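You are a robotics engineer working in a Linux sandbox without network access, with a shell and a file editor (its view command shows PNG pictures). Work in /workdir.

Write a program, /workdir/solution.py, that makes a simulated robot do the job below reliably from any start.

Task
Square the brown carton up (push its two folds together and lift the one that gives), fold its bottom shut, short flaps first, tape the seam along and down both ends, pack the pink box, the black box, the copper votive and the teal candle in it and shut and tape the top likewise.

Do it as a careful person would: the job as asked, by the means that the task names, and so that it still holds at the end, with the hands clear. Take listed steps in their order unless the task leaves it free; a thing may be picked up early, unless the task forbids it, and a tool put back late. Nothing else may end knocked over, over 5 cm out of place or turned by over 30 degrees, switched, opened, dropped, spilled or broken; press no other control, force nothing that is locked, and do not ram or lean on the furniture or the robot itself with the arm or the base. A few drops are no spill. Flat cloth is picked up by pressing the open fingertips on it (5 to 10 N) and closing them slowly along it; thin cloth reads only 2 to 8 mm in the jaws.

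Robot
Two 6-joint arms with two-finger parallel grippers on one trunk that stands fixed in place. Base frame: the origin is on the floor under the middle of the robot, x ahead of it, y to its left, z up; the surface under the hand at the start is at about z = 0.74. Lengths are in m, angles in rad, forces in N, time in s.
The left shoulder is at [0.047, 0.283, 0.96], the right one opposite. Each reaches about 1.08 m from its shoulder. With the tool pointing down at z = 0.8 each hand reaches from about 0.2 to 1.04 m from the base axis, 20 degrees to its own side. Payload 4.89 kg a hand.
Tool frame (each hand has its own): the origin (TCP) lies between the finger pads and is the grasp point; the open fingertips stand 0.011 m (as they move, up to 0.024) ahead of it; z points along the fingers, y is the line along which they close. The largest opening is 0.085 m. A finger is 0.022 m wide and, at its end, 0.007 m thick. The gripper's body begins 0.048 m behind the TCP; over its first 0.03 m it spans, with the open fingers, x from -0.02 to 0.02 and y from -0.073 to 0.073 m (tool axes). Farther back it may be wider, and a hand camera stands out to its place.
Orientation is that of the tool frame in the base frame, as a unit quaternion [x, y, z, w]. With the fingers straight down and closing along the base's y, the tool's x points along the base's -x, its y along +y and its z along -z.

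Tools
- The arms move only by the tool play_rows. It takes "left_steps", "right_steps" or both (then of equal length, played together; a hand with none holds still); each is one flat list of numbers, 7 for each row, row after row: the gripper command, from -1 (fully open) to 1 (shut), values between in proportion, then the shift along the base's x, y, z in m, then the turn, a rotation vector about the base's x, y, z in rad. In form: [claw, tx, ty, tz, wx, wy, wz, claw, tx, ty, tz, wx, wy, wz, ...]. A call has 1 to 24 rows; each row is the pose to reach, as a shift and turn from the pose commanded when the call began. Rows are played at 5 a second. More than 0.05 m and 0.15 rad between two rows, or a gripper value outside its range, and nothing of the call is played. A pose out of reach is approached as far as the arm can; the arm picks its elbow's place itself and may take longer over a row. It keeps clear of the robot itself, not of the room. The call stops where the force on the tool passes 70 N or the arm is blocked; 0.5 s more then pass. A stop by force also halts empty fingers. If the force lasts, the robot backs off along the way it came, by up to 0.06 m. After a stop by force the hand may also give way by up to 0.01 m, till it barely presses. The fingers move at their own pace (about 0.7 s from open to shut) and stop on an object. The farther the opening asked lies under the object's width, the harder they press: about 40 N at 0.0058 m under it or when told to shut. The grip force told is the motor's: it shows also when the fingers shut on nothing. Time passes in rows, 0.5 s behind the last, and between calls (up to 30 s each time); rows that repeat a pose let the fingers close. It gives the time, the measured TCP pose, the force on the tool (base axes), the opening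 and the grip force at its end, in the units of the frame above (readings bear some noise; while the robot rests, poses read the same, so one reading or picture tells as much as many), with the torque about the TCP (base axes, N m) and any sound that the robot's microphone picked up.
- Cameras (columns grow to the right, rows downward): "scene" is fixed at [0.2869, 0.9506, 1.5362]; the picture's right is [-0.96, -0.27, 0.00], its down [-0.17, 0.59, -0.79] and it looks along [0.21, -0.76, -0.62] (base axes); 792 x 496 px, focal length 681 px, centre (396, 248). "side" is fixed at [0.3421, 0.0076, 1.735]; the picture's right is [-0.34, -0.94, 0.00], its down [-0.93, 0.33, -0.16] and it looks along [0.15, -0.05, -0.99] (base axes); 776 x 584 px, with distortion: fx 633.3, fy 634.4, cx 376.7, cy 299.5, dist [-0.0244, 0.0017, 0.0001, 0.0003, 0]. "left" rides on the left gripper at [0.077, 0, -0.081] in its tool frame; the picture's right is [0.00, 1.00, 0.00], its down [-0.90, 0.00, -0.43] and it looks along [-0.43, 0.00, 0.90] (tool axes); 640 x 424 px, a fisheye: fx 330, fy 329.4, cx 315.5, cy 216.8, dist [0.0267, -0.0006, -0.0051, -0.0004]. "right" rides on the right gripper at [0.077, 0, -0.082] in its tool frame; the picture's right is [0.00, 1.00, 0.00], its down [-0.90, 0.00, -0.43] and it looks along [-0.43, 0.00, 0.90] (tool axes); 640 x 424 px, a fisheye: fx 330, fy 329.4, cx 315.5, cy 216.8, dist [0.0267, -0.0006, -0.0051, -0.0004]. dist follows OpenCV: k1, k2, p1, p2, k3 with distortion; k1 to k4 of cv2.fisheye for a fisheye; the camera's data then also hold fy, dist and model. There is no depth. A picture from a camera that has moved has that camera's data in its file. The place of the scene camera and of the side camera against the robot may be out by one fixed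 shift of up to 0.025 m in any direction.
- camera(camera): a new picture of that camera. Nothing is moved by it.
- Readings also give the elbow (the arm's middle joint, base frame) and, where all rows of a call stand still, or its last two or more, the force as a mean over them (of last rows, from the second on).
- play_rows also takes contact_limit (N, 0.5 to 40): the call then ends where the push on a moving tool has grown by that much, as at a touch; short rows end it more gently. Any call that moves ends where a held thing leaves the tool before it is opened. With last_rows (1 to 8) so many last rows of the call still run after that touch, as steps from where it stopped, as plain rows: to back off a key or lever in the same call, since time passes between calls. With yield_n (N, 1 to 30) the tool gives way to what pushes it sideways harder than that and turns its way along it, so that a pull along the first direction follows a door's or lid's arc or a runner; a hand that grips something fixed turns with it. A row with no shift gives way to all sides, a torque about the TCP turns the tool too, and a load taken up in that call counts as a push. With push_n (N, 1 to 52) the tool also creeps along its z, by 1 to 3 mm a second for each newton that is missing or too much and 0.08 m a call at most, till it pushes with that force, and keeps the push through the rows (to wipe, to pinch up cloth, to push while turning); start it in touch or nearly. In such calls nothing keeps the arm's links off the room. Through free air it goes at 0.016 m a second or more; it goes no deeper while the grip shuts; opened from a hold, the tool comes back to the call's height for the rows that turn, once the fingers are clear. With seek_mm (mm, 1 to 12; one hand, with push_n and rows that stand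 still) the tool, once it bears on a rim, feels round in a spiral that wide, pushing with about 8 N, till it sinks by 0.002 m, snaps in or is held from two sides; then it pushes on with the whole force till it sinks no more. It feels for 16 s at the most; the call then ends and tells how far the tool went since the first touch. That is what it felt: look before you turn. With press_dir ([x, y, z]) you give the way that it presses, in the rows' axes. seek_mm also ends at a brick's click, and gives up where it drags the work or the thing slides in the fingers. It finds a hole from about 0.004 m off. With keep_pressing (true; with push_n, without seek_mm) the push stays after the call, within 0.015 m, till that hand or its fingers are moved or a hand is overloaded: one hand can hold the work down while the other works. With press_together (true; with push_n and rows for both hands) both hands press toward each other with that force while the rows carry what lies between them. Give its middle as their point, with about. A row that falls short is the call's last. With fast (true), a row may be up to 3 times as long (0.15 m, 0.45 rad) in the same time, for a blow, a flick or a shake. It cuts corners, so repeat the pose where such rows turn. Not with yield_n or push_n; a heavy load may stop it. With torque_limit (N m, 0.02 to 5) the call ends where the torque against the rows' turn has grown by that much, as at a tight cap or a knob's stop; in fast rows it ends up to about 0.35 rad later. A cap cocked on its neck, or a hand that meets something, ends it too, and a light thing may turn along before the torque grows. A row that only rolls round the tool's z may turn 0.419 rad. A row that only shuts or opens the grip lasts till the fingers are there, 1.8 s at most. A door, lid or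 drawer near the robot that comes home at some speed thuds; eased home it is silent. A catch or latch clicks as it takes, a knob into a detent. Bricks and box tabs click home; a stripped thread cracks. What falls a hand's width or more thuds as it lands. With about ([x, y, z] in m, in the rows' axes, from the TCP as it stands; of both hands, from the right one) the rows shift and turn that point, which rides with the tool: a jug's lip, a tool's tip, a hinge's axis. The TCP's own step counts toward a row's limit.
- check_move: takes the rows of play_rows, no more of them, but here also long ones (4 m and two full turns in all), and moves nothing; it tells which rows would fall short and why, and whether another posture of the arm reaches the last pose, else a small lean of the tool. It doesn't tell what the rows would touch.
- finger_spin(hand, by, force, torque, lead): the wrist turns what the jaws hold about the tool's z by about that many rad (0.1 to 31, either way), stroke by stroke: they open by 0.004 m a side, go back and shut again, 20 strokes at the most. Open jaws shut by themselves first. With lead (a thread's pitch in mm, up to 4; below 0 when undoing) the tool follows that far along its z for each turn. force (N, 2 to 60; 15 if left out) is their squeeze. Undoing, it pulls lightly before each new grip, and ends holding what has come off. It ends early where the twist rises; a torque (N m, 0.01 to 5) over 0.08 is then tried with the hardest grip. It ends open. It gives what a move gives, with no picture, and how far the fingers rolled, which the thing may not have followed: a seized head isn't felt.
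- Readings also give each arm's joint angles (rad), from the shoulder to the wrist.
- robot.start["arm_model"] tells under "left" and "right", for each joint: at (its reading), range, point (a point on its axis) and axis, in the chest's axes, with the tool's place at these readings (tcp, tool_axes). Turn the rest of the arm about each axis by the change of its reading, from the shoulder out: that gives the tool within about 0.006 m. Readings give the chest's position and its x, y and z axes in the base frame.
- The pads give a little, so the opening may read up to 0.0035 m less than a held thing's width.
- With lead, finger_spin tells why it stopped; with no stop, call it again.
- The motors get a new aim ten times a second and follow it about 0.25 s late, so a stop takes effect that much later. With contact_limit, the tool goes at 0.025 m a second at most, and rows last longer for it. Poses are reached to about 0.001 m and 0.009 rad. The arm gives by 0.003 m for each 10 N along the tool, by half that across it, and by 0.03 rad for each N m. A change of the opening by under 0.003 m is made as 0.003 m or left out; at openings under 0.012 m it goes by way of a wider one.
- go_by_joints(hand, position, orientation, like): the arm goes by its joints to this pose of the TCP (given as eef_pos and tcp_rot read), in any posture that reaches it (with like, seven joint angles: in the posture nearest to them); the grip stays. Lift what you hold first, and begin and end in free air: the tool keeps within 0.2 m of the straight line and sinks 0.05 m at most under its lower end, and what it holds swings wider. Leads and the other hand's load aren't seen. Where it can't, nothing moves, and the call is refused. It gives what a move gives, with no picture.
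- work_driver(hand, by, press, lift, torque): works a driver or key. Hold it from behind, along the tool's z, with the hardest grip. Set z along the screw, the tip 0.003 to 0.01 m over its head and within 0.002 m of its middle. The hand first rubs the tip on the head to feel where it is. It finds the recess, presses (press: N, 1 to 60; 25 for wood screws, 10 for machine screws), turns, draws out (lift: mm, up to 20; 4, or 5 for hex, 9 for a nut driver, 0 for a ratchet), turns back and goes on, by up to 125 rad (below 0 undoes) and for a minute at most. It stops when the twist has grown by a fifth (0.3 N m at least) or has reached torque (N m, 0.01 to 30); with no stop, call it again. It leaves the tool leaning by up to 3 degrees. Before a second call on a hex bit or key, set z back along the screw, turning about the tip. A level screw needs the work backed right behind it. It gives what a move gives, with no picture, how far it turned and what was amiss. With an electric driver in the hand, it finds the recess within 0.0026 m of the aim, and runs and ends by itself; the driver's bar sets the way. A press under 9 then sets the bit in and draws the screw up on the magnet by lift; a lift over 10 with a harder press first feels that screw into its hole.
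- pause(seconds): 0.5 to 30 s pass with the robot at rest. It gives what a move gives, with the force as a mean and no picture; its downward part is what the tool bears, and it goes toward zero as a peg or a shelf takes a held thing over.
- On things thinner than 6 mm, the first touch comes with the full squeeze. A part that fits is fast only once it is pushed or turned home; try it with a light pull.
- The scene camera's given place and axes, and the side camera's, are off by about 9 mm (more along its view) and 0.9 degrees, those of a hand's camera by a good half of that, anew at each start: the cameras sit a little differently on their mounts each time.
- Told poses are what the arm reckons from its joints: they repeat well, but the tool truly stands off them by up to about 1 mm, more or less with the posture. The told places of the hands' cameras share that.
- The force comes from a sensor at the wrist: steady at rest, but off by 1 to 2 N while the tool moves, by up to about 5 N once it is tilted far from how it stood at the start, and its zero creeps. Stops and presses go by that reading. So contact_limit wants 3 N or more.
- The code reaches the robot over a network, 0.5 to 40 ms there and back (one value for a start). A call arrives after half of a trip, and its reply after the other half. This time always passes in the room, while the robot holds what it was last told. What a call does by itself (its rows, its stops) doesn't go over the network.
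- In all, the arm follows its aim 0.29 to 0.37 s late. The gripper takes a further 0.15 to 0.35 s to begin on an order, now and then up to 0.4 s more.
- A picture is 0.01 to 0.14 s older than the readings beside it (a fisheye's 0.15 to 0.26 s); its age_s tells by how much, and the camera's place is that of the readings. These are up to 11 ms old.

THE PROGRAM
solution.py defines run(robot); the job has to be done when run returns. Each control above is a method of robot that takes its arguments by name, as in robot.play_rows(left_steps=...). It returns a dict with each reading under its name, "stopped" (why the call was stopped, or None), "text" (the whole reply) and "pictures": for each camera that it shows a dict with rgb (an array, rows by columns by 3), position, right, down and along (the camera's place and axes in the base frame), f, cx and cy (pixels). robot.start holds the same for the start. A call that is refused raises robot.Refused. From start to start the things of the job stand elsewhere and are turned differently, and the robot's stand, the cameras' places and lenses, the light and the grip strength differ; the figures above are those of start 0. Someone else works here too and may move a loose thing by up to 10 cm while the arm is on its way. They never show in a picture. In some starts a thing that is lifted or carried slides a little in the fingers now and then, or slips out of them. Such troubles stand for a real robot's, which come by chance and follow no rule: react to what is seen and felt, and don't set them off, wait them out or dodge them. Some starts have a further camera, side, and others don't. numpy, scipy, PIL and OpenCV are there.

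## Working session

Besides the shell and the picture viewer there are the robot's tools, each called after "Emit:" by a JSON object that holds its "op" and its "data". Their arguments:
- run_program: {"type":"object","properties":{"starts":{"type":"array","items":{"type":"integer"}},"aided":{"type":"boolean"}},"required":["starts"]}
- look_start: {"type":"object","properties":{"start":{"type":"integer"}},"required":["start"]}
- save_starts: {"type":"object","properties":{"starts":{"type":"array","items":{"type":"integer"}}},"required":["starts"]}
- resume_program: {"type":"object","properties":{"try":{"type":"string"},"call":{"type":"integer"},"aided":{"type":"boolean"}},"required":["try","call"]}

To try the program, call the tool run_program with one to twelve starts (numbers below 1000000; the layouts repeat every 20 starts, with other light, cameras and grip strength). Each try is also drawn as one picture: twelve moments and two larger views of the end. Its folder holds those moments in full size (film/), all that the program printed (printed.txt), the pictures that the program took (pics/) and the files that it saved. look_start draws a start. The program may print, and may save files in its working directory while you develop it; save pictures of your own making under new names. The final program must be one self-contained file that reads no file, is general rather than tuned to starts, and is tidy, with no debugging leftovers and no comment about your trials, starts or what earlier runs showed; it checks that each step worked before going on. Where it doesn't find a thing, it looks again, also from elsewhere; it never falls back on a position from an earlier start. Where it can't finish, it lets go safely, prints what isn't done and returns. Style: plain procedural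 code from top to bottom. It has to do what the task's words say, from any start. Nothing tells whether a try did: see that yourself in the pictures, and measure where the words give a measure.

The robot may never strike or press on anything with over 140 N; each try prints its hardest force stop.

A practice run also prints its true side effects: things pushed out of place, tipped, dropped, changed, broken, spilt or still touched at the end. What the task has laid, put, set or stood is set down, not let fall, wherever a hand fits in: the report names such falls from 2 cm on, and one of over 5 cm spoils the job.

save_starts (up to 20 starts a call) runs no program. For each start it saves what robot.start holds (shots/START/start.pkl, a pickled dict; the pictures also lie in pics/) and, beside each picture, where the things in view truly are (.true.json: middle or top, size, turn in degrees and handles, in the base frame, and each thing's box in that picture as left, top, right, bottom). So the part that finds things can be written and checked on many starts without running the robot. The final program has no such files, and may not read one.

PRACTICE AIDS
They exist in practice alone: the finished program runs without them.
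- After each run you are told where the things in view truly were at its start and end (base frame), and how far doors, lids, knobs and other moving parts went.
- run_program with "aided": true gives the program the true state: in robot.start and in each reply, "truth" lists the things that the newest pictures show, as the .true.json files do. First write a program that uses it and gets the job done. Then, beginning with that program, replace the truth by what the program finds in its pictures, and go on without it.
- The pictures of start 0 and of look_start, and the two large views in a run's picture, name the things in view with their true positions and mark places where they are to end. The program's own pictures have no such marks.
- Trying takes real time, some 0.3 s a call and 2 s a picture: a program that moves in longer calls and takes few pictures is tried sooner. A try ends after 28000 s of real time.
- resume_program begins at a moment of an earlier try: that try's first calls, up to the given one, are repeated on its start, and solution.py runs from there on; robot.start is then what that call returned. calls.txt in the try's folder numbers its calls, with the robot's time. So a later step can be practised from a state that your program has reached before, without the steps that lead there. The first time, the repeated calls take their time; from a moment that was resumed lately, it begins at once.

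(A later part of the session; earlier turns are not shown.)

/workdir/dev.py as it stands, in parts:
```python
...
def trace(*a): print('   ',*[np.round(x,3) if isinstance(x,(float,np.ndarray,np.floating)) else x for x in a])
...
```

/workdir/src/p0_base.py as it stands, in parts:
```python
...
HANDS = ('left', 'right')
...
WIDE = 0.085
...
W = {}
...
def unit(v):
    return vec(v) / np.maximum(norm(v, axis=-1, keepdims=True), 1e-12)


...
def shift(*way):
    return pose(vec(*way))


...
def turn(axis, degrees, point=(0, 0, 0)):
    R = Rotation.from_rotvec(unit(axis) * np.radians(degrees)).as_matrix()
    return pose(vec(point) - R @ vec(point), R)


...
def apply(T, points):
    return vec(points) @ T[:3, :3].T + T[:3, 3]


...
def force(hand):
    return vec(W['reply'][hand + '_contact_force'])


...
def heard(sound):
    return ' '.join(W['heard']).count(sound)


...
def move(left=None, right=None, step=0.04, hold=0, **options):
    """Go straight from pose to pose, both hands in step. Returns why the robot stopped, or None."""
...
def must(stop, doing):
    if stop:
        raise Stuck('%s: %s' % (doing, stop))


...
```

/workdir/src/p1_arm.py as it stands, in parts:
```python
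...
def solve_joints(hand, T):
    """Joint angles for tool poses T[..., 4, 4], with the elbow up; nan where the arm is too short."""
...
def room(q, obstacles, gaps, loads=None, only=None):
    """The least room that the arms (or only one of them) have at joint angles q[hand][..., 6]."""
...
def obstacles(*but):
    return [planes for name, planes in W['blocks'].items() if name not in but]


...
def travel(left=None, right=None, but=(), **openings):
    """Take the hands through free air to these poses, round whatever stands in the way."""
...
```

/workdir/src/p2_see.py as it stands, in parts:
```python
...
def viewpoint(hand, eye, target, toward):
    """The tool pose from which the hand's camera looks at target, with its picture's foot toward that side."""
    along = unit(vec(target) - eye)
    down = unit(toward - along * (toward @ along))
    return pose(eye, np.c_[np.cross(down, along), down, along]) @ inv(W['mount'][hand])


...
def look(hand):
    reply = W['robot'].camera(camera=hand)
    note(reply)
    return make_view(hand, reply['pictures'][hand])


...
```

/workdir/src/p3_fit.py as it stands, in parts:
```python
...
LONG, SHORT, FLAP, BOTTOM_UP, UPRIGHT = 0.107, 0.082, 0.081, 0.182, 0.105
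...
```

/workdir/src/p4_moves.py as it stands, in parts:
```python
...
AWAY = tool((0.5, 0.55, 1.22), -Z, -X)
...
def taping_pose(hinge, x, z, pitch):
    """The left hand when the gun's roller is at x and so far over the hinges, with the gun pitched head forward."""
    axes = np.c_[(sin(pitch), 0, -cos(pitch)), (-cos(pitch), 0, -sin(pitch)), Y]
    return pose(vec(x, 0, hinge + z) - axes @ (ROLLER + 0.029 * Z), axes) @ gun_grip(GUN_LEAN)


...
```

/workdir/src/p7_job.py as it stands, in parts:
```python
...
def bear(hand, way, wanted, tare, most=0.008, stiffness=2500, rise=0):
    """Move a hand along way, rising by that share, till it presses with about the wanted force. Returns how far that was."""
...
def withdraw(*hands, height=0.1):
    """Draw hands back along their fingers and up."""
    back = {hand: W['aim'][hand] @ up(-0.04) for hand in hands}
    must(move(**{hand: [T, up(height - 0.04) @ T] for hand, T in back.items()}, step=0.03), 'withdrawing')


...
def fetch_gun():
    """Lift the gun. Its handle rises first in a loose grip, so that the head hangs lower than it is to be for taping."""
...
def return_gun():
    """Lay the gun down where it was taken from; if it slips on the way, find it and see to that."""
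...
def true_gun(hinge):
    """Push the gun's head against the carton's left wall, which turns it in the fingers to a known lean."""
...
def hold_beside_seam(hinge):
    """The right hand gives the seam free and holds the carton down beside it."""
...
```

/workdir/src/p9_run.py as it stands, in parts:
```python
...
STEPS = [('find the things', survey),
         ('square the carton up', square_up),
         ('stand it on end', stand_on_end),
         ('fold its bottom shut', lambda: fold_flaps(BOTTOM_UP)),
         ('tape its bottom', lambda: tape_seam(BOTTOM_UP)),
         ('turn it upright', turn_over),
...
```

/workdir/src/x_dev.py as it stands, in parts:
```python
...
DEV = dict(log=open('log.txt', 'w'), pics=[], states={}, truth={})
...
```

```bash
cd /workdir && ./lg 047_start109 9 9 | cut -c1-200 | sed -n '1,14p;33,48p' | grep -v "^ *[0-9.]* *$"; grep -h "held thing" runs/047*/log.txt | cut -c1-260; cat runs/047_start109/printed.txt | head; ./lg 047_start102 1 2 | tail -12 | cut -c1-150
```

```text
 870.5 ===== 9 tape its top
 870.5 gun slant 25
 874.7 l[807,295,874] F-1,0,-1 o60 r[524,21,866] F-1,-3,10 o60g3
874.7 pic 55 left [0.431,0.079,0.792] 18.0 90 bbf=90 btf=90 fbf=90 ftf=90 ltf=89 rbf=89 rtf=89
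 874.7 gun [ 0.876 0.253 -44.998] 0.769 0.892
 876.0 l[812,290,810] F-1,0,-1 o60 
 878.5 l[826,276,769] F-1,0,-1 o60 
 880.5 l[826,276,769] F0,0,2 o22g11 
 881.9 l[826,276,786] F-1,0,-4 o22g11 
 886.2 l[826,276,938] F-1,0,-5 o22g26 
 888.6 r[524,21,865] F-2,-3,12 o60g4
 891.0 l[722,275,988] F-1,0,-2 o0 r[524,21,868] F0,-3,6 o60g3 heard: thud | @ 6 (left hand): the held thing left the tool
934.3 pic 56 left [0.431,0.079,0.792] 18.0 90 bbf=90 btf=87 fbf=90 ftf=87 lbf=89 ltf=89 rbf=89 rtf=89
 936.8 l[898,336,959] F-1,0,0 o60 
936.8 pic 57 left
 936.8 gun [ 0.748 0.211 -11.683] 0.665 0.684
 936.8 gun slant 25
 940.8 l[669,208,873] F0,0,-1 o60 
940.8 pic 58 left [0.431,0.079,0.792] 18.0 90 bbf=90 btf=86 fbf=90 ftf=87 ltf=89 rbf=89 rtf=89
 940.8 gun [ 0.747 0.211 -11.478] 0.887 0.892
 942.2 l[674,207,810] F-1,0,-1 o60 
 944.6 l[692,204,769] F-1,0,-1 o60 
 946.8 l[692,204,769] F0,0,-1 o22g10 
 948.3 l[692,203,786] F-1,0,-4 o22g11 
 952.5 l[692,204,939] F-1,0,-5 o22g26 
 954.6 l[826,277,939] F-1,1,-5 o22g26 
 957.6 l[827,277,795] F-1,1,-2 o22g26 
  93.6    . l[482, 248, 771] F[-0.6, -0.6, 0.2] o50 r[548, -8, 922] F[0.7, -1.6, 4.8] o50 stopped in row 2 (left hand): the held thing left the tool; the commanded pose is now the measured one
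 100.0    . l[465, 318, 906] F[-0.6, -0.9, -0.3] o50 r[536, 43, 900] F[0.7, -0.7, 1.8] o50 stopped in row 6 (right hand): the held thing left the tool; the commanded pose is now the measured one
 155.6    . l[805, 250, 905] F[-0.6, 1.1, -1.5] o50 r[726, -15, 879] F[0.8, -1.2, 0.7] o49 stopped in row 8 (right hand): the held thing left the tool; the commanded pose is now the measured one
  67.0    . l[393, 237, 906] F[0.1, 0.5, 1.1] o50 r[381, -42, 880] F[-0.1, -0.1, 2.5] o40 stopped in row 8 (right hand): the held thing left the tool; the commanded pose is now the measured one
 392.6    . l[466, 517, 1286] F[-0.3, -0.7, 0.3] o0 r[554, -168, 1111] F[0.5, -0.8, 2.1] o42 heard: thud | stopped in row 9 (right hand): the held thing left the tool; the commanded pose is now the measured one
 479.8    . l[500, 550, 1220] F[0.0, -0.6, 0.2] o0 r[342, -247, 883] F[0.6, -0.6, 0.2] o44 stopped in row 5 (right hand): the held thing left the tool; the commanded pose is now the measured one
 193.7    . l[458, 212, 802] F[-1.0, -0.3, -0.3] o50 r[501, -65, 922] F[-0.2, -0.3, 4.5] o50 stopped in row 3 (left hand): the held thing left the tool; the commanded pose is now the measured one
 200.0    . l[449, 267, 906] F[-0.5, -0.6, -0.1] o50 r[493, -7, 895] F[-0.4, -0.1, 0.5] o49 stopped in row 5 (right hand): the held thing left the tool; the commanded pose is now the measured one
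 128.6    . l[500, 550, 1220] F[-0.3, 0.2, 0.1] o85 r[378, 80, 887] F[-0.7, -1.0, -0.2] o44 stopped in row 5 (right hand): the held thing left the tool; the commanded pose is now the measured one
 186.8    . l[770, 159, 905] F[0.1, 0.0, -0.1] o50 r[585, -53, 882] F[-0.3, -0.7, -0.1] o49 stopped in row 8 (right hand): the held thing left the tool; the commanded pose is now the measured one
 671.2    . l[500, 550, 1220] F[-0.3, 0.3, 0.1] o0 r[528, 178, 855] F[0.4, -0.3, -0.4] o42 stopped in row 5 (right hand): the held thing left the tool; the commanded pose is now the measured one
 891.0    . l[722, 275, 988] F[-0.8, 0.1, -1.6] o0 r[524, 21, 868] F[0.4, -2.6, 5.9] o60g3 heard: thud | stopped in row 6 (left hand): the held thing left the tool; the commanded pose is now the measured one
 164.5    . l[411, 319, 810] F[-0.6, 0.3, 1.1] o51 r[508, 51, 921] F[-0.5, -0.3, 2.8] o50 stopped in row 3 (left hand): the held thing left the tool; the commanded pose is now the measured one
 170.9    . l[395, 368, 906] F[-0.5, 0.8, 1.2] o51 r[491, 98, 901] F[-0.6, 0.2, 0.2] o50 stopped in row 6 (right hand): the held thing left the tool; the commanded pose is now the measured one
done 9 t=1087
108.3 pic 13 right
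 108.3 lying [ 0.543 -0.002 16.436 6.415 -0.204 -6.489 3.542 2.599] 0.408 0.717
 108.3 ===== 2 stand it on end
 108.3 Traceback (most recent call last):
 File "solution.py",line 1958,in run
 step()
 File "solution.py",line 1558,in stand_on_end
 raise Stuck('a good cannot be moved out of the way')
<run_path>.Stuck: a good cannot be moved out of the way

 112.7 r[465,-44,1209] F0,0,1 o50
 116.5 l[464,176,1209] F0,-1,-1 o50 
```

```bash
cd /workdir && ./lg 047_start104 7 7 | cut -c1-170 | sed -n '/ 38[0-9]\./,/ 44[0-9]\./p' | grep -v "^ *[0-9.]* *$" | head -40; ./lg 047_start102 1 1 | cut -c1-150 | grep -v "^ *[0-9.]* *$" | sed -n '/station/p;/parking/p;/ 8[0-9]\./,/ 100\./p'
```

```text
 382.3 r[565,-194,860] F0,0,0 o59
382.3 pic 28 right [0.414,0.076,0.792] 15.0 90 bbf=90 btf=-19 lbf=89 ltf=-20 lw=87 rbf=89 rtf=-20
 382.3 black box [ 0.567 -0.193 40.496] 0.714 0.806
 383.4 r[565,-193,826] F1,0,0 o59
 386.2 r[566,-193,772] F1,1,0 o59
 388.0 r[566,-193,772] F1,0,0 o45g8
 390.0 r[566,-194,891] F0,-1,-1 o45g7
 392.6 l[466,517,1286] F0,-1,0 o0 r[554,-168,1111] F0,-1,2 o42 heard: thud | @ 9 (right hand): the held thing left the tool
 396.2 l[500,550,1219] F0,0,0 o0 r[412,-40,988] F1,0,0 o42
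 398.0 r[412,-40,988] F1,0,0 o54
 399.6 r[412,-37,1028] F1,0,-1 o54
 404.4 r[523,-268,960] F0,0,0 o54
404.4 pic 29 right
 406.9 r[590,-277,959] F1,0,0 o54
406.9 pic 30 right [0.414,0.076,0.792] 15.0 90 bbf=90 btf=-19 ltf=-20 rbf=89 rtf=-20
 406.9 black box [ 0.607 -0.219 49.84 ] 0.377 0.943
 406.9 grasp black box (0.607 -0.219 0.740 | -130.2) [0.002 0. 0.031] 0.029
 409.7 l[500,550,1221] F0,0,0 o0 r[605,-220,861] F0,0,0 o60
409.7 pic 31 right [0.414,0.076,0.792] 15.0 90 bbf=90 btf=-19 fbf=90 lbf=89 rbf=89 rtf=-20
 409.7 black box [ 0.607 -0.219 50.476] 0.576 0.806
 410.8 r[606,-220,825] F1,0,0 o60
 413.6 r[606,-220,771] F1,-1,0 o60
 415.4 r[606,-220,771] F1,0,1 o44g10
 417.4 r[605,-220,891] F0,0,-1 o44g9
 423.2 r[412,-40,988] F0,0,-1 o44g9
 432.5 r[413,-41,777] F0,0,-1 o44g9 @ 6 (right hand): TOUCH
 432.5 set down @ 6 (right hand): TOUCH
 434.3 r[412,-41,778] F1,0,0 o53
 437.1 r[411,-38,989] F0,0,0 o53
 437.1 grasp copper votive (0.432 -0.250 0.740 | 180.0) [0.004 0. 0.057] 0.03
 441.2 r[428,-249,887] F0,-1,0 o64
 15.6 station (0.500 0.060 0.740 | 16.0) 32 place (0.506 0.159 0.740 | 14.1) ['pink box','black box']
 15.6 parking pink box (0.390 -0.140 0.740 | -150.0)
 52.7 parking black box (0.615 -0.110 0.740 | -120.0)
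 80.7 l[456,356,822] F0,-1,0 o50 r[555,-38,829] F0,-2,1 o50
80.7 pic 10 left
80.7 pic 11 right
 80.7 flat [ 0.505 0.158 14.016] 0.764 0.807
 82.7 l[456,355,762] F0,0,0 o50 r[555,-39,768] F0,-1,1 o50
 84.6 l[458,348,764] F-5,22,1 o50 r[553,-34,768] F6,-25,3 o50
 86.4 l[459,344,763] F-5,23,0 o50 r[554,-33,801] F6,-23,4 o50
 92.0 l[493,206,761] F-5,13,14 o60g4 r[549,-9,920] F-1,-4,32 o53g10
 93.6 l[482,248,771] F-1,-1,0 o50 r[548,-8,922] F1,-2,5 o50 @ 2 (left hand): the held thing left the tool
 95.3 l[465,318,907] F-1,-1,0 o50 
 98.5 r[529,77,877] F0,-10,24 o52g7
 100.0 r[536,43,900] F1,-1,2 o50 @ 6 (right hand): the held thing left the tool
```

```bash
cd /workdir && cat > e_y.py <<'EOF'
exec(r'''
def walls(hinge, ends=(-1, 1), hand='right'):
    F = W['things']['carton']
    for e in ends:
        best = None
        for back, aside, high in itertools.product((0.1, 0.13, 0.07), (0, -0.05, 0.05, -0.1, 0.1), (0.08, 0.12, 0.16, 0.2)):
            eye, tg = apply(F, (e * (LONG + back), aside, hinge + high)), apply(F, (e * LONG, 0, hinge - 0.03))
            for turn_ in (0, 60, -60):
                T = viewpoint(hand, eye, tg, turn(Z, turn_)[:3, :3] @ unit((tg - eye) * (1, 1, 0)))
                q = {h: solve_joints(h, T if h == hand else W['aim'][h]) for h in HANDS}
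                fr = room(q, obstacles(), dict.fromkeys(HANDS, WIDE), only=hand)
                c = (high + 0.03) / back + 5 * abs(aside) + abs(turn_) / 200
                if fr > 0.025 and (best is None or c < best[0]):
                    best = c, T
        if best:
            travel(**{hand: best[1]}, **{hand + '_gap': WIDE})
            trace('WALL', e, hinge, len(DEV['pics']))
            look(hand)
''')
EOF
python3 - <<'EOF'
s=open('/workdir/e_y.py').read().replace("exec(r'''\n","\n\n").replace("''')\n","")
open('/workdir/e_walls.py','w').write(s)
s+='''

def exp4():
    hinge = BOTTOM_UP
    frame = W['things']['carton']
    ahead = frame[:3, 0]
    fetch_gun()
    bear('right', -Z, 12, W['tare'])
    true_gun(hinge)
    side = [0]

    def roll(*points, step=0.006):
        must(move(left=[frame @ shift(0, side[0], 0) @ taping_pose(hinge, *point) for point in points], step=step, hold=2), 'taping')

    travel(left=frame @ taping_pose(hinge, -0.145, 0.01, 15))
    roll((-0.135, -0.047, 15), step=0.015)
    tare = force('left')
    roll((-0.119, -0.047, 15))
    near = -0.119 + bear('left', ahead, 5.8, tare, 0.016, 800)
    roll((near, 0.004, 15), (near - 0.002, 0.012, 12), (near + 0.002, 0.019, 6), (near + 0.012, 0.019, 0), (near + 0.013, 0.013, 0))
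    top = 0.013 - bear('left', -Z, 8, tare, 0.014)
    for x, pitch in ((-0.07, -3), (-0.04, -5), (0.02, -5), (0.06, -20), (0.075, -35), (0.09, -50)):
        roll((x, top, pitch), step=0.008)
        if x == -0.04 and W['grip']['right'] > 0:
            hold_beside_seam(hinge)
        top -= bear('left', -Z, 7.5, tare, 0.004, 2500 + 28 * pitch)
    tare[:2] = force('left')[:2]
    for far, nxt in ((0.1205, 0.054), (0.117, -0.05), (0.113, 0)):
        trace('FAR', far)
        roll((0.121, top, -50), (0.122, top - 0.006, -50), (far, top - 0.008, -50))
        roll((far, top - 0.036, -50))
        trace('force', (force('left') - tare) @ frame[:3, :3])
        roll((far, top - 0.064, -50))
        trace('force', (force('left') - tare) @ frame[:3, :3])
        W['heard'] = []
        for pitch in (-43, -39, -35, -31):
            roll((far, top - 0.064, pitch))
            if heard('snap'):
                break
        trace('pitch', pitch)
        roll((far + 0.02, top - 0.064, pitch), (far + 0.02, top + 0.03, -50), step=0.012)
        if nxt:
            side[0] = nxt
            roll((0.08, top + 0.02, -50), step=0.012)
            roll((0.08, top, -50), (0.09, top, -50))
    withdraw('right')
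    return_gun()
    travel(left=AWAY)
    walls(hinge)
    raise SystemExit


STEPS[4] = ('exp', exp4)
'''
open('/workdir/e_y.py','w').write(s)
EOF
EXP=e_y.py ./mk 4 045_start102 4
```

```text
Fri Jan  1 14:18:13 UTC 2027
resume 045_start102 call ['81', '191.3', 's', 'play_rows']
```

Emit:
{"op": "resume_program", "data": {"try": "045_start102", "call": 81}}

```text
start 102: the program ran to its end; ended at 351 s after 75 calls; force stops 0; side effects: none; picture: runs/048_start102/film.png
truly, at the start (base frame, m): brown carton middle [0.486, 0.236, 0.742], turned -76.0 degrees; pink box middle [0.396, -0.12, 0.763], turned -102.0 degrees; brown carton inside top [0.443, 0.225, 0.823], turned -76.0 degrees; black box middle [0.608, -0.044, 0.757], turned 19.0 degrees; copper votive middle [0.309, -0.079, 0.771], turned 149.0 degrees; teal candle middle [0.306, -0.25, 0.773], turned 167.0 degrees; brown carton left top flap middle [0.565, 0.281, 0.748], turned to 0.0 degrees (shut 90.0, open 0.0); brown carton left wall middle [0.48, 0.26, 0.748], turned to 2.0 degrees (shut 90.0, open 0.0); red tape gun middle [0.473, 0.454, 0.769], turned 3.0 degrees; video lamp switch middle [0.7, -0.452, 1.033], slid to 0.008 (shut 0.0, open 0.008); brown carton front top flap middle [0.575, 0.258, 0.742], turned to 0.0 degrees (shut 90.0, open 0.0); brown carton left bottom flap middle [0.395, 0.239, 0.748], turned to 0.0 degrees (shut 90.0, open 0.0); brown carton back wall middle [0.525, 0.081, 0.751], turned to 178.0 degrees (shut 90.0, open 0.0); brown carton back bottom flap middle [0.436, 0.058, 0.751], turned to 0.0 degrees (shut 90.0, open 0.0); brown carton front bottom flap middle [0.397, 0.214, 0.742], turned to 0.0 degrees (shut 90.0, open 0.0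); carton leaflet middle [0.82, 0.023, 0.873], turned -88.0 degrees
truly, at the end (base frame, m): brown carton middle [0.469, 0.13, 0.871], turned -157.0 degrees; pink box middle [0.39, -0.141, 0.763], turned -150.0 degrees; brown carton inside top [0.501, 0.054, 0.916], turned -157.0 degrees; black box middle [0.616, -0.111, 0.757], turned 60.0 degrees; copper votive middle [0.309, -0.079, 0.771], turned 149.0 degrees; teal candle middle [0.306, -0.25, 0.773], turned 167.0 degrees; brown carton left bottom flap middle [0.558, 0.08, 0.918], turned to 89.8 degrees (shut 90.0, open 0.0); brown carton left wall middle [0.596, 0.095, 0.871], turned to 87.6 degrees (shut 90.0, open 0.0); brown carton back bottom flap middle [0.511, 0.014, 0.922], turned to 90.1 degrees (shut 90.0, open 0.0); brown carton front bottom flap middle [0.485, 0.092, 0.922], turned to 90.1 degrees (shut 90.0, open 0.0); brown carton left top flap middle [0.596, 0.095, 0.784], turned to 0.0 degrees (shut 90.0, open 0.0); brown carton back wall middle [0.527, -0.023, 0.871], turned to 92.4 degrees (shut 90.0, open 0.0); brown carton right bottom flap middle [0.437, 0.026, 0.918], turned to 89.8 degrees (shut 90.0, open 0.0); carton leaflet middle [0.82, 0.023, 0.873], turned -88.0 degrees; brown carton back top flap middle [0.526, -0.023, 0.78], turned to 0.9 degrees (shut 90.0, open 0.0); brown carton front top flap middle [0.469, 0.129, 0.78], turned to 0.6 degrees (shut 90.0, open 0.0)
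truly, parts that move: brown carton left top flap turns from 90 (shut) to 0 (open) degrees: 0 at the start, 0 to 0 on the way, 0 at the end; brown carton left wall turns from 90 (shut) to 0 (open) degrees: 2 at the start, 2 to 87.7 on the way, 87.6 at the end; video lamp switch slides from 0 (shut) to 8 (open) mm: 8 at the start, 8 to 8 on the way, 8 at the end; brown carton front top flap turns from 90 (shut) to 0 (open) degrees: 0 at the start, 0 to 2.6 on the way, 0.6 at the end; brown carton left bottom flap turns from 90 (shut) to 0 (open) degrees: 0 at the start, 0 to 90 on the way, 89.8 at the end; brown carton back wall turns from 90 (shut) to 0 (open) degrees: 178 at the start, 92.3 to 178 on the way, 92.4 at the end; brown carton back bottom flap turns from 90 (shut) to 0 (open) degrees: 0 at the start, 0 to 90.3 on the way, 90.1 at the end; brown carton front bottom flap turns from 90 (shut) to 0 (open) degrees: 0 at the start, 0 to 90.3 on the way, 90.1 at the end
FAILED 4 exp SystemExit() t=351
```

```bash
cd /workdir && ./lg 048_start102 4 4 | head -80; ls runs/048_start102/pics | head -50; wc -l src/*.py
```

```text
 191.3 ===== 4 exp
 191.3 gun slant 15
 195.6 l[406,433,876] F1,0,0 o61 r[563,81,944] F-2,-2,11 o61g2
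195.6 pic 0 left
 195.6 gun [0.472 0.454 3.458] 0.825 0.829
 196.9 l[409,432,813] F0,-1,0 o61 
 199.4 l[421,432,769] F0,0,0 o61 
 201.4 l[421,433,769] F0,0,-1 o22g8 
 203.7 l[421,433,821] F0,0,-3 o22g10 
 205.3 
 207.3 l[422,433,939] F0,0,-4 o22g36 
 208.5 r[564,81,944] F-2,-1,15 o61g4
 209.8 r[564,81,944] F-2,-3,13 o61g3
 211.0 r[563,81,944] F-2,-2,15 o61g4
 212.2 
 217.4 l[433,228,1088] F-2,0,-4 o22g37 
 220.0 l[457,163,1087] F-2,2,-5 o22g36 r[564,81,944] F-1,-2,12 o62g4
 221.3 l[447,186,1147] F-2,0,-4 o22g36 
 225.8 l[288,-20,1110] F-2,0,-4 o22g36 
 227.6 l[297,-16,1054] F-2,0,-4 o22g36 r[564,81,944] F-1,-1,12 o61g3
 229.3 l[312,-11,1054] F-4,-1,-5 o22g36 
 230.5 l[315,-10,1053] F-5,-2,-4 o22g36 
 231.7 l[317,-9,1054] F-6,-2,-5 o22g36 r[564,81,944] F1,-1,12 o61g3
 233.0 l[319,-9,1053] F-7,-2,-4 o22g36 
 236.4 l[335,-2,1122] F-2,-1,-4 o22g36 heard: rip,rip
 239.6 l[378,13,1133] F-3,-1,9 o22g36 heard: rip
 240.9 l[378,14,1133] F-2,-2,4 o22g36 
 242.9 l[413,27,1135] F-3,-1,4 o22g36 heard: rip
 244.9 l[448,39,1136] F-3,-1,4 o22g36 heard: rip
 246.4 r[601,-23,979] F0,0,2 o66
 248.8 r[504,-23,970] F0,-5,2 o0
 250.8 r[504,-24,944] F-1,-5,18 o0
 253.5 l[504,60,1135] F-3,0,3 o22g36 heard: rip
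 256.9 l[590,92,1132] F-2,-1,4 o22g36 heard: rip,rip,rip
 259.7 l[650,112,1115] F-3,-1,1 o22g36 
 261.0 l[650,113,1115] F-2,0,4 o22g36 
 263.8 l[704,133,1086] F-2,1,1 o22g36 heard: rip
 265.0 l[705,133,1084] F-2,1,3 o22g36 
 265.0 FAR 0.12
 267.9 l[734,144,1075] F1,1,-3 o22g36 heard: rip
 269.9 l[733,144,1046] F0,1,-4 o22g37 
 269.9 force [ 2.11 -0.346 -0.2 ]
 271.9 l[733,144,1019] F0,1,-4 o22g36 
 271.9 force [ 1.656 -0.713 -0.1 ]
 273.8 l[716,138,1033] F0,1,-5 o22g37 heard: snap
 273.8 pitch -43
 276.6 l[752,150,1113] F-2,0,-4 o22g36 
 279.0 l[676,180,1103] F-2,0,-4 o22g37 
 281.2 l[685,183,1084] F-3,0,2 o22g36 
 281.2 FAR 0.117
 284.1 l[714,195,1079] F7,4,9 o22g36 
 286.1 l[712,194,1047] F0,1,-4 o22g36 r[504,-24,944] F-3,-7,18 o0
 286.1 force [ 2.323 -0.637 0. ]
 288.1 l[712,194,1019] F0,1,-4 o22g37 
 288.1 force [ 1.99 -0.09 0.3 ]
 290.0 l[693,187,1033] F1,1,-5 o22g36 
 291.6 l[684,183,1041] F2,2,-3 o22g36 
 293.2 l[673,180,1049] F5,3,0 o22g36 
 294.9 l[662,177,1056] F8,5,2 o22g36 r[503,-24,944] F-6,-8,21 o0
 294.9 pitch -31
 297.7 l[730,200,1113] F-2,0,-4 o22g37 
 300.7 l[711,83,1103] F-1,0,-4 o22g36 
 303.0 l[721,86,1084] F-2,0,2 o22g36 r[504,-24,944] F-4,-8,21 o0
 303.0 FAR 0.113
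 306.0 l[745,95,1076] F3,2,-4 o22g36 
 308.0 l[744,95,1047] F3,2,-3 o22g36 
 308.0 force [ 4.663 -0.642 0.8 ]
 310.1 l[744,95,1019] F3,2,-4 o22g37 
 310.1 force [ 5.117 -0.276 0.4 ]
 311.9 l[727,88,1034] F4,1,-4 o22g36 
 313.5 l[716,86,1042] F6,3,-2 o22g36 
 315.2 l[706,83,1050] F11,4,3 o22g36 
 316.8 l[695,78,1058] F12,5,6 o22g37 
 316.8 pitch -31
 319.6 l[762,101,1113] F-2,0,-4 o22g36 
 321.1 r[504,-50,1027] F1,-5,1 o0
 325.3 l[554,246,1224] F0,0,-4 o22g37 
 329.0 l[420,433,939] F0,0,-5 o22g37 
 332.0 l[422,433,794] F0,-1,-2 o22g37 
 334.0 l[422,432,771] F0,0,0 o22g36 @ 1 (left hand): TOUCH
107_left.json
107_left.png
185_right.json
185_right.png
188_right.json
188_right.png
189_scene.json
189_scene.png
190_scene.json
190_scene.png
  190 src/p0_base.py
  196 src/p1_arm.py
  110 src/p2_see.py
  244 src/p3_fit.py
  161 src/p4_moves.py
  192 src/p5_find.py
  243 src/p6_plan.py
  511 src/p7_job.py
   40 src/p9_run.py
   79 src/x_dev.py
 1966 total
```

```bash
cd /workdir && cat src/p7_job.py
```

```text
# ---------------------------------------------------------------- feeling the way

NOTHING = np.zeros((0, 4))


def both(frame, path):
    """The left and the right hand's poses along a path of pairs in this frame."""
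    return [[frame @ pair[i] for pair in path] for i in (0, 1)]


def nudged(hand, way):
    return shift(way) @ W['aim'][hand]


def bear(hand, way, wanted, tare, most=0.008, stiffness=2500, rise=0):
    """Move a hand along way, rising by that share, till it presses with about the wanted force. Returns how far that was."""
    gone, felt = 0, 0
    for _ in range(7):
        before, felt = felt, (tare - force(hand)) @ way
        step = np.clip(np.clip((wanted - felt) / stiffness, -0.003, 5 / stiffness), -most - gone, most - gone)
        if abs(wanted - felt) < 0.8 or abs(step) < 0.0003 or 0.7 * wanted < before <= felt < min(before + 0.2, wanted):
            break
        must(move(**{hand: nudged(hand, step * (way + rise * Z))}, hold=2), 'pressing')
        gone += step
    return gone


def withdraw(*hands, height=0.1):
    """Draw hands back along their fingers and up."""
    back = {hand: W['aim'][hand] @ up(-0.04) for hand in hands}
    must(move(**{hand: [T, up(height - 0.04) @ T] for hand, T in back.items()}, step=0.03), 'withdrawing')


# ---------------------------------------------------------------- the goods

def short_of(hand, T):
    return norm(W['at'][hand][:3, 3] - T[:3, 3])


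def pick_up(name, odd=False):
    """Lift a good with the right hand. Returns False if the hand has no room for that."""
    width = GOODS[name][2]
    for _ in range(6):
        frame, hold, free = choose_grasp(name, odd)
        trace('grasp', name, frame, hold[:3, 3], free)
        if free < 0.002:
            return False
        before = W['things'][name]
        travel(left=AWAY, right=up(0.09) @ frame @ hold, right_gap=width + 0.014)
        if not still_there(name):
            continue
        now = W['things'][name]
        frame = shift(now[:3, 3] - before[:3, 3]) @ turn(Z, wrap(heading(now) - heading(before), 180), before[:3, 3]) @ frame
        hand = frame @ hold
        move(right=up(0.055) @ hand, hold=1)
        if not move(right=hand, contact_limit=7) or short_of('right', hand) < 0.004:
            grip(right=width - 0.003)
            if gripping('right'):
                lower = good_shape(name)[0] * (1, 1, 0.2)
                W['load']['right'] = carried(inv(hold), np.c_[lower, np.full(len(lower), 0.012)])
                W['held'] = name, frame, hold
                if not move(right=up(0.12) @ hand, step=0.02, hold=1) and gripping('right'):
                    return True
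                del W['load']['right']
        grip(right=width + 0.014)
        must(move(right=up(0.12) @ hand), 'leaving the ' + name)
    raise Stuck('the %s could not be picked up' % name)


def put_down(target=None, height=0.1):
    """Take the held good to that height over the target (or over where it stood) and set it down.

    Returns 'down', 'lost', or 'blocked' if it is still held."""
    name, home, hold = W['held']
    hand = (home if target is None else target) @ hold
    try:
        travel(left=AWAY, right=up(height) @ hand, but=[name])
    except Stuck:
        if gripping('right'):
            raise
    if gripping('right'):
        stop = move(right=up(-0.008) @ hand, contact_limit=5)
        trace('set down', stop, W['at']['right'][2, 3] - hand[2, 3])
        if gripping('right') and short_of('right', hand) > 0.02:
            must(move(right=up(height) @ hand, step=0.02), 'lifting the ' + name)
            return 'blocked'
    there = gripping('right') or short_of('right', hand) < 0.02
    del W['load']['right']
    grip(right=GOODS[name][2] + 0.008)
    back = W['aim']['right'] @ up(-0.04)
    must(move(right=[back, up(max(0, hand[2, 3] + height - back[2, 3])) @ back], step=0.025, hold=2), 'leaving the ' + name)
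    return 'down' if there else 'lost'


def nearest_good(name):
    others = [other for other in GOODS if other != name and other in W['blocks']]
    if not others:
        raise Stuck('no room to grip the ' + name)
    return min(others, key=lambda other: norm(W['things'][other][:3, 3] - W['things'][name][:3, 3]))


def set_aside(name, spot=None):
    """Move a good out of the way, to this spot or to any. Returns False if there is no room for that."""
    for _ in range(4):
        spot = choose_parking(name) if spot is None else spot
        trace('parking', name, spot)
        if spot is None or not pick_up(name, True):
            return False
        result = put_down(spot)
        if result == 'down':
            place_thing(name, spot)
            return True
        if result == 'blocked':
            put_down()
        look_over_goods()
        spot = None
    raise Stuck('the %s could not be put aside' % name)


def look_over_goods():
    for name in GOODS:
        if name in W['blocks']:
            find_again(name)


# ---------------------------------------------------------------- squaring the carton up

def make_room():
    """Choose where to work, and move the goods that are in the way there. Returns where to square the carton up."""
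    for _ in range(4):
        place, moves = plan_work()
        trace('station', W['station'], W['spread'], 'place', place, [name for name, _ in moves])
        stuck = next((name for name, spot in moves if not set_aside(name, spot)), None)
        if stuck is None:
            return place
        if not set_aside(nearest_good(stuck)):
            break
    raise Stuck('the goods could not be moved out of the way')


def slide_flat(place):
    """Press on the flat carton with both hands and slide it there."""
    travel(*[W['things']['flat'] @ T for T in slide_pair(0.07)], left_gap=0, right_gap=0)
    if not still_there('flat'):
        return False
    flat = W['things']['flat']
    must(move(*both(flat, [slide_pair(0.03)]), hold=2), 'coming down on the carton')
    tares = {hand: force(hand) for hand in HANDS}
    must(move(*both(flat, [slide_pair(0.009)]), step=0.008, hold=2), 'pressing on the carton')
    for hand in HANDS:
        bear(hand, -Z, 7, tares[hand], 0.005)
    pressing = [inv(flat) @ W['aim'][hand] for hand in HANDS]
    must(move(*[[blend(flat, place, share) @ T for share in np.linspace(0.2, 1, 5)] for T in pressing], step=0.008, hold=1), 'sliding the carton')
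    place_thing('flat', place)
    must(move(*both(place, [slide_pair(0.07)]), step=0.02), 'leaving the carton')
    return True


def bend_walls(flat, most):
    """From the flat carton's folds, raise the upper fold and bend the walls over to the angle most."""
    def arc(angles, squeezes):
        return both(flat, [squaring_pair(*at) for at in zip(angles, squeezes)])

    must(move(*arc([2], [-0.005]), step=0.02, hold=2), 'going to the folds')
    tare = force('left')
    must(move(*arc([2], [0.0088]), step=0.003, hold=1), 'pushing the folds together')
    must(move(*arc([5, 8, 11, 14], [0.0088] * 4), step=0.015, hold=2), 'lifting the fold')
    if (force('left') - tare) @ flat[:3, 1] < 10:
        return False
    angles = np.arange(18, 101, 4.1)
    must(move(*arc(angles, np.interp(angles, (14, 30, 45), (0.0088, 0.0007, 0))), step=0.015, hold=1), 'raising the fold')
    away = nudged('left', 0.04 * flat[:3, 1])
    must(move(left=[away, shift(0.08 * flat[:3, 1] + 0.15 * Z) @ away]), 'leaving the fold')
    angles = np.r_[np.linspace(104, most, 12), most, most, np.linspace(most, 70, 12)]
    must(move(right=arc(angles, 0 * angles)[1], step=0.025), 'bending the walls over')
    return True


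def square_up():
    place = make_room()
    for _ in range(7):
        flat = W['things']['flat']
        if norm(flat[:3, 3] - place[:3, 3]) > 0.008 or abs(heading(flat) - heading(place)) > 2.5:
            if not slide_flat(place):
                place = make_room()
                continue
        travel(*[W['things']['flat'] @ up(0.06) @ T for T in squaring_pair(2, -0.005)], left_gap=0.05, right_gap=0.05)
        if not still_there('flat'):
            place = make_room()
            continue
        flat = W['things']['flat']
        if norm(flat[:3, 3] - place[:3, 3]) > 0.008 or abs(heading(flat) - heading(place)) > 2.5:
            continue
        bent = bend_walls(flat, 142)
        if bent:
            place_carton('lying', flat @ SQUARED)
        must(move(**{hand: nudged(hand, 0.01 * SIDE[hand] * flat[:3, 1] + 0.07 * Z) for hand in HANDS}), 'leaving the folds')
        if bent and see_carton('lying'):
            return
        find_again('flat')
    raise Stuck('the carton did not square up')


# ---------------------------------------------------------------- turning the carton

def carry_carton(path):
    """Both hands take the carton along a path of pairs, or back to its first if they are stopped. Returns whether they got there."""
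    W['load'] = dict.fromkeys(HANDS, NOTHING)
    stop = move(*zip(*path[1:-1]), step=0.022) or move(*path[-1], step=0.012, hold=2)
    if stop and 'held thing left' not in stop:
        reached = np.argmin([norm(pair[0] - W['aim']['left']) for pair in path])
        if reached < len(path) - 1:
            move(*zip(*path[reached::-1]), step=0.015)
    W['load'] = {}
    return not stop


def stand_on_end():
    for _ in range(5):
        moves = plan_upending()
        if moves is None:
            raise Stuck('a good cannot be moved out of the way')
        if not all(set_aside(name, spot) for name, spot in moves):
            continue
        lying = W['things']['carton']
        slant = best_upending(lying, W['station'], obstacles('carton'))[2]
        frames = upend_frames(lying, up(0.001) @ W['station'])
        travel(*[frames[0] @ T for T in pinch_pair(slant, 0.065)], left_gap=0.03, right_gap=0.03)
        pinch = [frames[0] @ T for T in pinch_pair(slant)]
        if not move(*pinch, contact_limit=8) or max(map(short_of, HANDS, pinch)) < 0.01:
            grip(left=0, right=0)
            grips = [inv(frames[0]) @ W['aim'][hand] for hand in HANDS]
            if min(map(opening, HANDS)) > 0.0008 and carry_carton([[frame @ T for T in grips] for frame in frames]):
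                place_carton('sleeve', W['station'])
        grip(left=0.03, right=0.03)
        must(move(*[W['aim'][hand] @ up(-0.07) for hand in HANDS], step=0.025), 'leaving the flaps')
        state = see_carton('sleeve', 'lying')
        if state == 'sleeve':
            return
        if state is None:
            break
    raise Stuck('the carton could not be stood on end')


def turn_over():
    states = ('bottom shut', 'on end', 'open')
    k = 0
    for _ in range(6):
        start = W['things']['carton']
        hover, near, tight = (tumble_path(k, start, up(0.001) @ W['station'], W['spread'], gap)[0] for gap in (0.03, 0.012, -0.002))
        travel(*[up(0.06) @ T for T in hover[0]], left_gap=0.06, right_gap=0.06)
        must(move(*near[0], step=0.02, hold=2), 'going to the walls')
        tares = {hand: force(hand) for hand in HANDS}
        must(move(*tight[0], step=0.005, hold=2), 'squeezing the walls')
        squeeze = np.mean([(force(hand) - tares[hand]) @ start[:3, 1] * SIDE[hand] for hand in HANDS])
        trace('squeeze', squeeze)
        if carry_carton(tight):
            place_carton(states[k + 1], W['station'])
        across = unit(W['aim']['left'][:3, 3] - W['aim']['right'][:3, 3])
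        must(move(*[[nudged(hand, SIDE[hand] * out * across + height * Z) for out, height in ((0.01, 0), (0.03, 0), (0.05, 0.08))] for hand in HANDS],
                  step=0.02), 'leaving the walls')
        state = see_carton(*states[k:k + 2])
        if state is None:
            break
        k = states.index(state)
        if k == 2:
            return
    raise Stuck('the carton could not be turned over')


# ---------------------------------------------------------------- shutting and taping

def fold_flaps(hinge):
    """Fold the short flaps, then the long ones; the right hand ends holding all of them down."""
    frame = W['things']['carton']
    splay = max(0, -W['bends'].min())
    short, left, right = short_flaps_path(hinge, splay), left_flap_path(hinge, splay), right_flap_path(hinge, splay)
    straddle = [frame @ T for T in straddle_path(hinge)]
    travel(*[frame @ T for T in short[0]], left_gap=0, right_gap=0)
    must(move(*both(frame, short[1:2]), step=0.025), 'going to the short flaps')
    must(move(*both(frame, short[2:]), step=0.01, hold=2), 'folding the short flaps')
    must(move(right=[frame @ short[i][1] for i in (-3, -5)], step=0.02), 'leaving the near flap')
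    W['grip']['right'] = WIDE
    must(move(right=[up(0.02) @ W['aim']['right'], up(0.02) @ straddle[0], straddle[0]], step=0.02, hold=2), 'opening over the near flap')
    must(move(right=straddle[1:], step=0.01, hold=2), 'holding the short flaps')
    must(move(left=nudged('left', 0.04 * frame[:3, 0] + 0.07 * Z)), 'leaving the far flap')
    travel(left=frame @ left[0])
    must(move(left=frame @ left[1], step=0.025, hold=2), 'going to the left flap')
    tare = force('left')
    must(move(left=[frame @ T for T in left[2:] + [up(-0.006) @ left[-1]]], step=0.01, hold=2), 'folding the left flap')
    must(move(right=nudged('right', 0.11 * Z), step=0.03, hold=2), 'leaving the short flaps')
    bear('left', -Z, 20, tare)
    travel(right=frame @ right[0], right_gap=0.06)
    must(move(right=frame @ right[1], step=0.025, hold=2), 'going to the right flap')
    W['tare'] = force('right')
    must(move(right=[frame @ T for T in right[2:] + [up(-0.006) @ right[-1]]], step=0.01, hold=2), 'folding the right flap')
    must(move(left=nudged('left', 0.05 * frame[:3, 1] + 0.08 * Z), step=0.03, hold=2), 'leaving the left flap')
    state = 'bottom shut' if hinge == BOTTOM_UP else 'top shut'
    place_carton(state, frame)
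    if not see_carton(state, hands=['left']):
        raise Stuck('the flaps are not shut')


def gun_slant(gun):
    """The most slanting hand that reaches the gun's handle."""
    def free(slant):
        poses = [gun_grip(slant), gun_grip(slant) @ up(-0.06), up(0.05) @ gun_grip(slant) @ up(-0.06), up(0.17) @ gun_grip(slant)]
        return least_room(gun[None], [leg(poses, gaps=(0.06, 0))], obstacles('gun'))[0]

    return max(range(GUN_LEAN, -5, -5), key=lambda slant: min(free(slant), 0.01))


def holds_gun():
    return gripping('left') and 0.015 < opening('left') < 0.035


def fetch_gun():
    """Lift the gun. Its handle rises first in a loose grip, so that the head hangs lower than it is to be for taping."""
    for _ in range(6):
        slant = gun_slant(W['things']['gun'])
        trace('gun slant', slant)
        travel(left=up(0.05) @ W['things']['gun'] @ gun_grip(slant) @ up(-0.06), left_gap=0.06)
        if not still_there('gun'):
            continue
        hand = W['things']['gun'] @ gun_grip(slant)
        move(left=hand @ up(-0.045), hold=1)
        if not move(left=hand, contact_limit=7):
            grip(left=0.0195)
            W['load']['left'] = gun_load(GUN_LEAN, GUN_SAG)
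            if holds_gun():
                move(left=up(0.2 * sin(GUN_LEAN + 5 - slant)) @ hand, step=0.01, hold=2)
                grip(left=0)
            if holds_gun() and not move(left=up(0.17) @ hand, step=0.02, hold=1) and holds_gun():
                del W['blocks']['gun']
                return
            del W['load']['left']
        grip(left=0.06)
        withdraw('left')
    raise Stuck('the tape gun could not be picked up')


def return_gun():
    """Lay the gun down where it was taken from; if it slips on the way, find it and see to that."""
    home = W['things']['gun']
    for _ in range(3):
        hand = home @ gun_grip(gun_slant(home))
        W['load']['left'] = gun_load(GUN_LEAN, GUN_SAG)
        travel(left=up(0.17) @ hand)
        lowered = holds_gun() and not move(left=up(0.025) @ hand, step=0.015, hold=2)
        if holds_gun():
            move(left=up(-0.002) @ hand, contact_limit=8)
        del W['load']['left']
        grip(left=0.06)
        withdraw('left')
        place_thing('gun', home)
        if not lowered:
            find_again('gun')
        if same_place(W['things']['gun'], home, 3):
            return
        fetch_gun()
    raise Stuck('the tape gun could not be put back')


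def true_gun(hinge):
    """Push the gun's head against the carton's left wall, which turns it in the fingers to a known lean."""
    frame = W['things']['carton']
    travel(left=frame @ truing_pose(hinge, 0.07))
    must(move(left=frame @ truing_pose(hinge, 0), step=0.01, hold=2), 'truing the tape gun')
    must(move(left=frame @ up(0.06) @ truing_pose(hinge, 0.025), step=0.025), 'leaving the wall')
    W['load']['left'] = gun_load(GUN_LEAN)


def hold_beside_seam(hinge):
    """The right hand gives the seam free and holds the carton down beside it."""
    frame = W['things']['carton']
    W['grip']['right'] = 0.066
    lifted = nudged('right', 0.04 * Z)
    must(move(right=[lifted, shift(-0.11 * frame[:3, 1]) @ lifted]), 'leaving the seam')
    W['grip']['right'] = 0
    must(move(right=up(0.03) @ frame @ side_hold(hinge), hold=2), 'going to the side')
    W['tare'] = force('right')
    must(move(right=up(-0.003) @ frame @ side_hold(hinge), step=0.008, hold=2), 'holding the carton')


def lay_tape(hinge):
    """Roll the tape up the near end, along the seam and down the far end, and cut it.

    Returns whether the tape was heard to run on each of the three, and to part only at the blade."""
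    frame = W['things']['carton']
    ahead = frame[:3, 0]

    def roll(*points, step=0.006):
        must(move(left=[frame @ taping_pose(hinge, *point) for point in points], step=step, hold=2), 'taping')

    def ran(rips):
        whole = heard('rip') >= rips and not heard('snap') and holds_gun()
        trace('tape heard', heard('rip'), heard('snap'), whole)
        W['heard'] = []
        return whole

    travel(left=frame @ taping_pose(hinge, -0.145, 0.01, 15))
    roll((-0.135, -0.059, 15), step=0.015)
    tare = force('left')
    roll((-0.119, -0.048, 15))
    near = -0.119 + bear('left', ahead, 5.8, tare, 0.016, 800, 0.7)
    roll((near, -0.042 + 0.7 * (near + 0.119), 15))
    W['heard'] = []
    roll((near, 0.004, 15), (near - 0.002, 0.012, 12), (near + 0.002, 0.019, 6), (near + 0.012, 0.019, 0), (near + 0.013, 0.013, 0))
    if not ran(1):
        return False
    top = 0.013 - bear('left', -Z, 8, tare, 0.014)
    for x, pitch in ((-0.07, -3), (-0.04, -5), (0.02, -5), (0.06, -20), (0.075, -35), (0.09, -50)):
        roll((x, top, pitch), step=0.008)
        if x == -0.04 and W['grip']['right'] > 0:
            if not ran(1):
                return False
            hold_beside_seam(hinge)
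        if (tare - force('left')) @ ahead > 5:
            return False
        top -= bear('left', -Z, 7.5, tare, 0.004, 2500 + 28 * pitch)
    tare[:2] = force('left')[:2]
    for far in near + np.arange(0.226, 0.25, 0.003):
        roll((far, top, -50))
        if (force('left') - tare)[2] < 2.5:
            break
    if not ran(3):
        return False
    roll((far, top - 0.006, -50))
    far -= bear('left', -ahead, 5.8, tare, 0.014, 800)
    roll((far, top - 0.064, -50))
    trace('near, top, far', near, top, far)
    whole = ran(1)
    for depth, pitch in ((0.064, -42), (0.06, -38), (0.054, -34), (0.046, -29)):
        roll((far, top - depth, pitch))
        if heard('snap'):
            return whole
    return False


def clear_gun():
    """Take the gun's head off the carton, whichever face it is on."""
    frame = W['things']['carton']
    x = apply(inv(frame) @ W['aim']['left'] @ inv(gun_grip(GUN_LEAN)), ROLLER)[0]
    out = frame[:3, 0] * np.sign(x) * (abs(x) > 0.1)
    must(move(left=[nudged('left', 0.03 * out + 0.01 * Z), nudged('left', 0.045 * out + 0.085 * Z)], step=0.015), 'leaving the tape')


def tape_seam(hinge):
    state = 'bottom shut' if hinge == BOTTOM_UP else 'top shut'
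    for _ in range(3):
        fetch_gun()
        bear('right', -Z, 12 if W['grip']['right'] > 0 else 18, W['tare'])
        try:
            true_gun(hinge)
            whole = lay_tape(hinge)
        except Stuck:
            if holds_gun():
                raise
            whole = False
        clear_gun()
        if whole:
            withdraw('right')
        return_gun()
        if whole and see_carton(state, state.replace('shut', 'sprung')) == state:
            return
        if whole or not see_carton(state, hands=['left']):
            break
    raise Stuck('the tape does not hold')


# ---------------------------------------------------------------- packing

def splay_flaps():
    frame = W['things']['carton']
    for out in (X, Y):
        path = splay_path(out)
        travel(*[frame @ T for T in path[0]], left_gap=0, right_gap=0)
        must(move(*both(frame, path[1:2]), step=0.02), 'going between the flaps')
        must(move(*both(frame, path[2:]), step=0.01, hold=2), 'bending the flaps out')
        must(move(*both(frame, path[4:1:-2] + path[:1]), step=0.02), 'leaving the flaps')
    place_carton('splayed', frame)
    if not see_carton('splayed'):
        raise Stuck('the open carton is not to be found')


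def pack(name):
    for _ in range(6):
        if not pick_up(name):
            if not set_aside(name) and not set_aside(nearest_good(name)):
                break
            continue
        result = put_down(W['things']['carton'] @ packed_pose(name), 0.21)
        if result == 'blocked' and see_carton('splayed', hands=['left']):
            result = put_down(W['things']['carton'] @ packed_pose(name), 0.21)
        if result == 'down':
            del W['blocks'][name]
            return
        if result == 'blocked':
            break
        find_again(name)
    raise Stuck('the %s could not be packed' % name)


def pack_goods():
    W['work'] = W['work at the station']
    for name in GOODS:
        pack(name)
    if not see_carton('splayed'):
        raise Stuck('the packed carton is not to be found')
```

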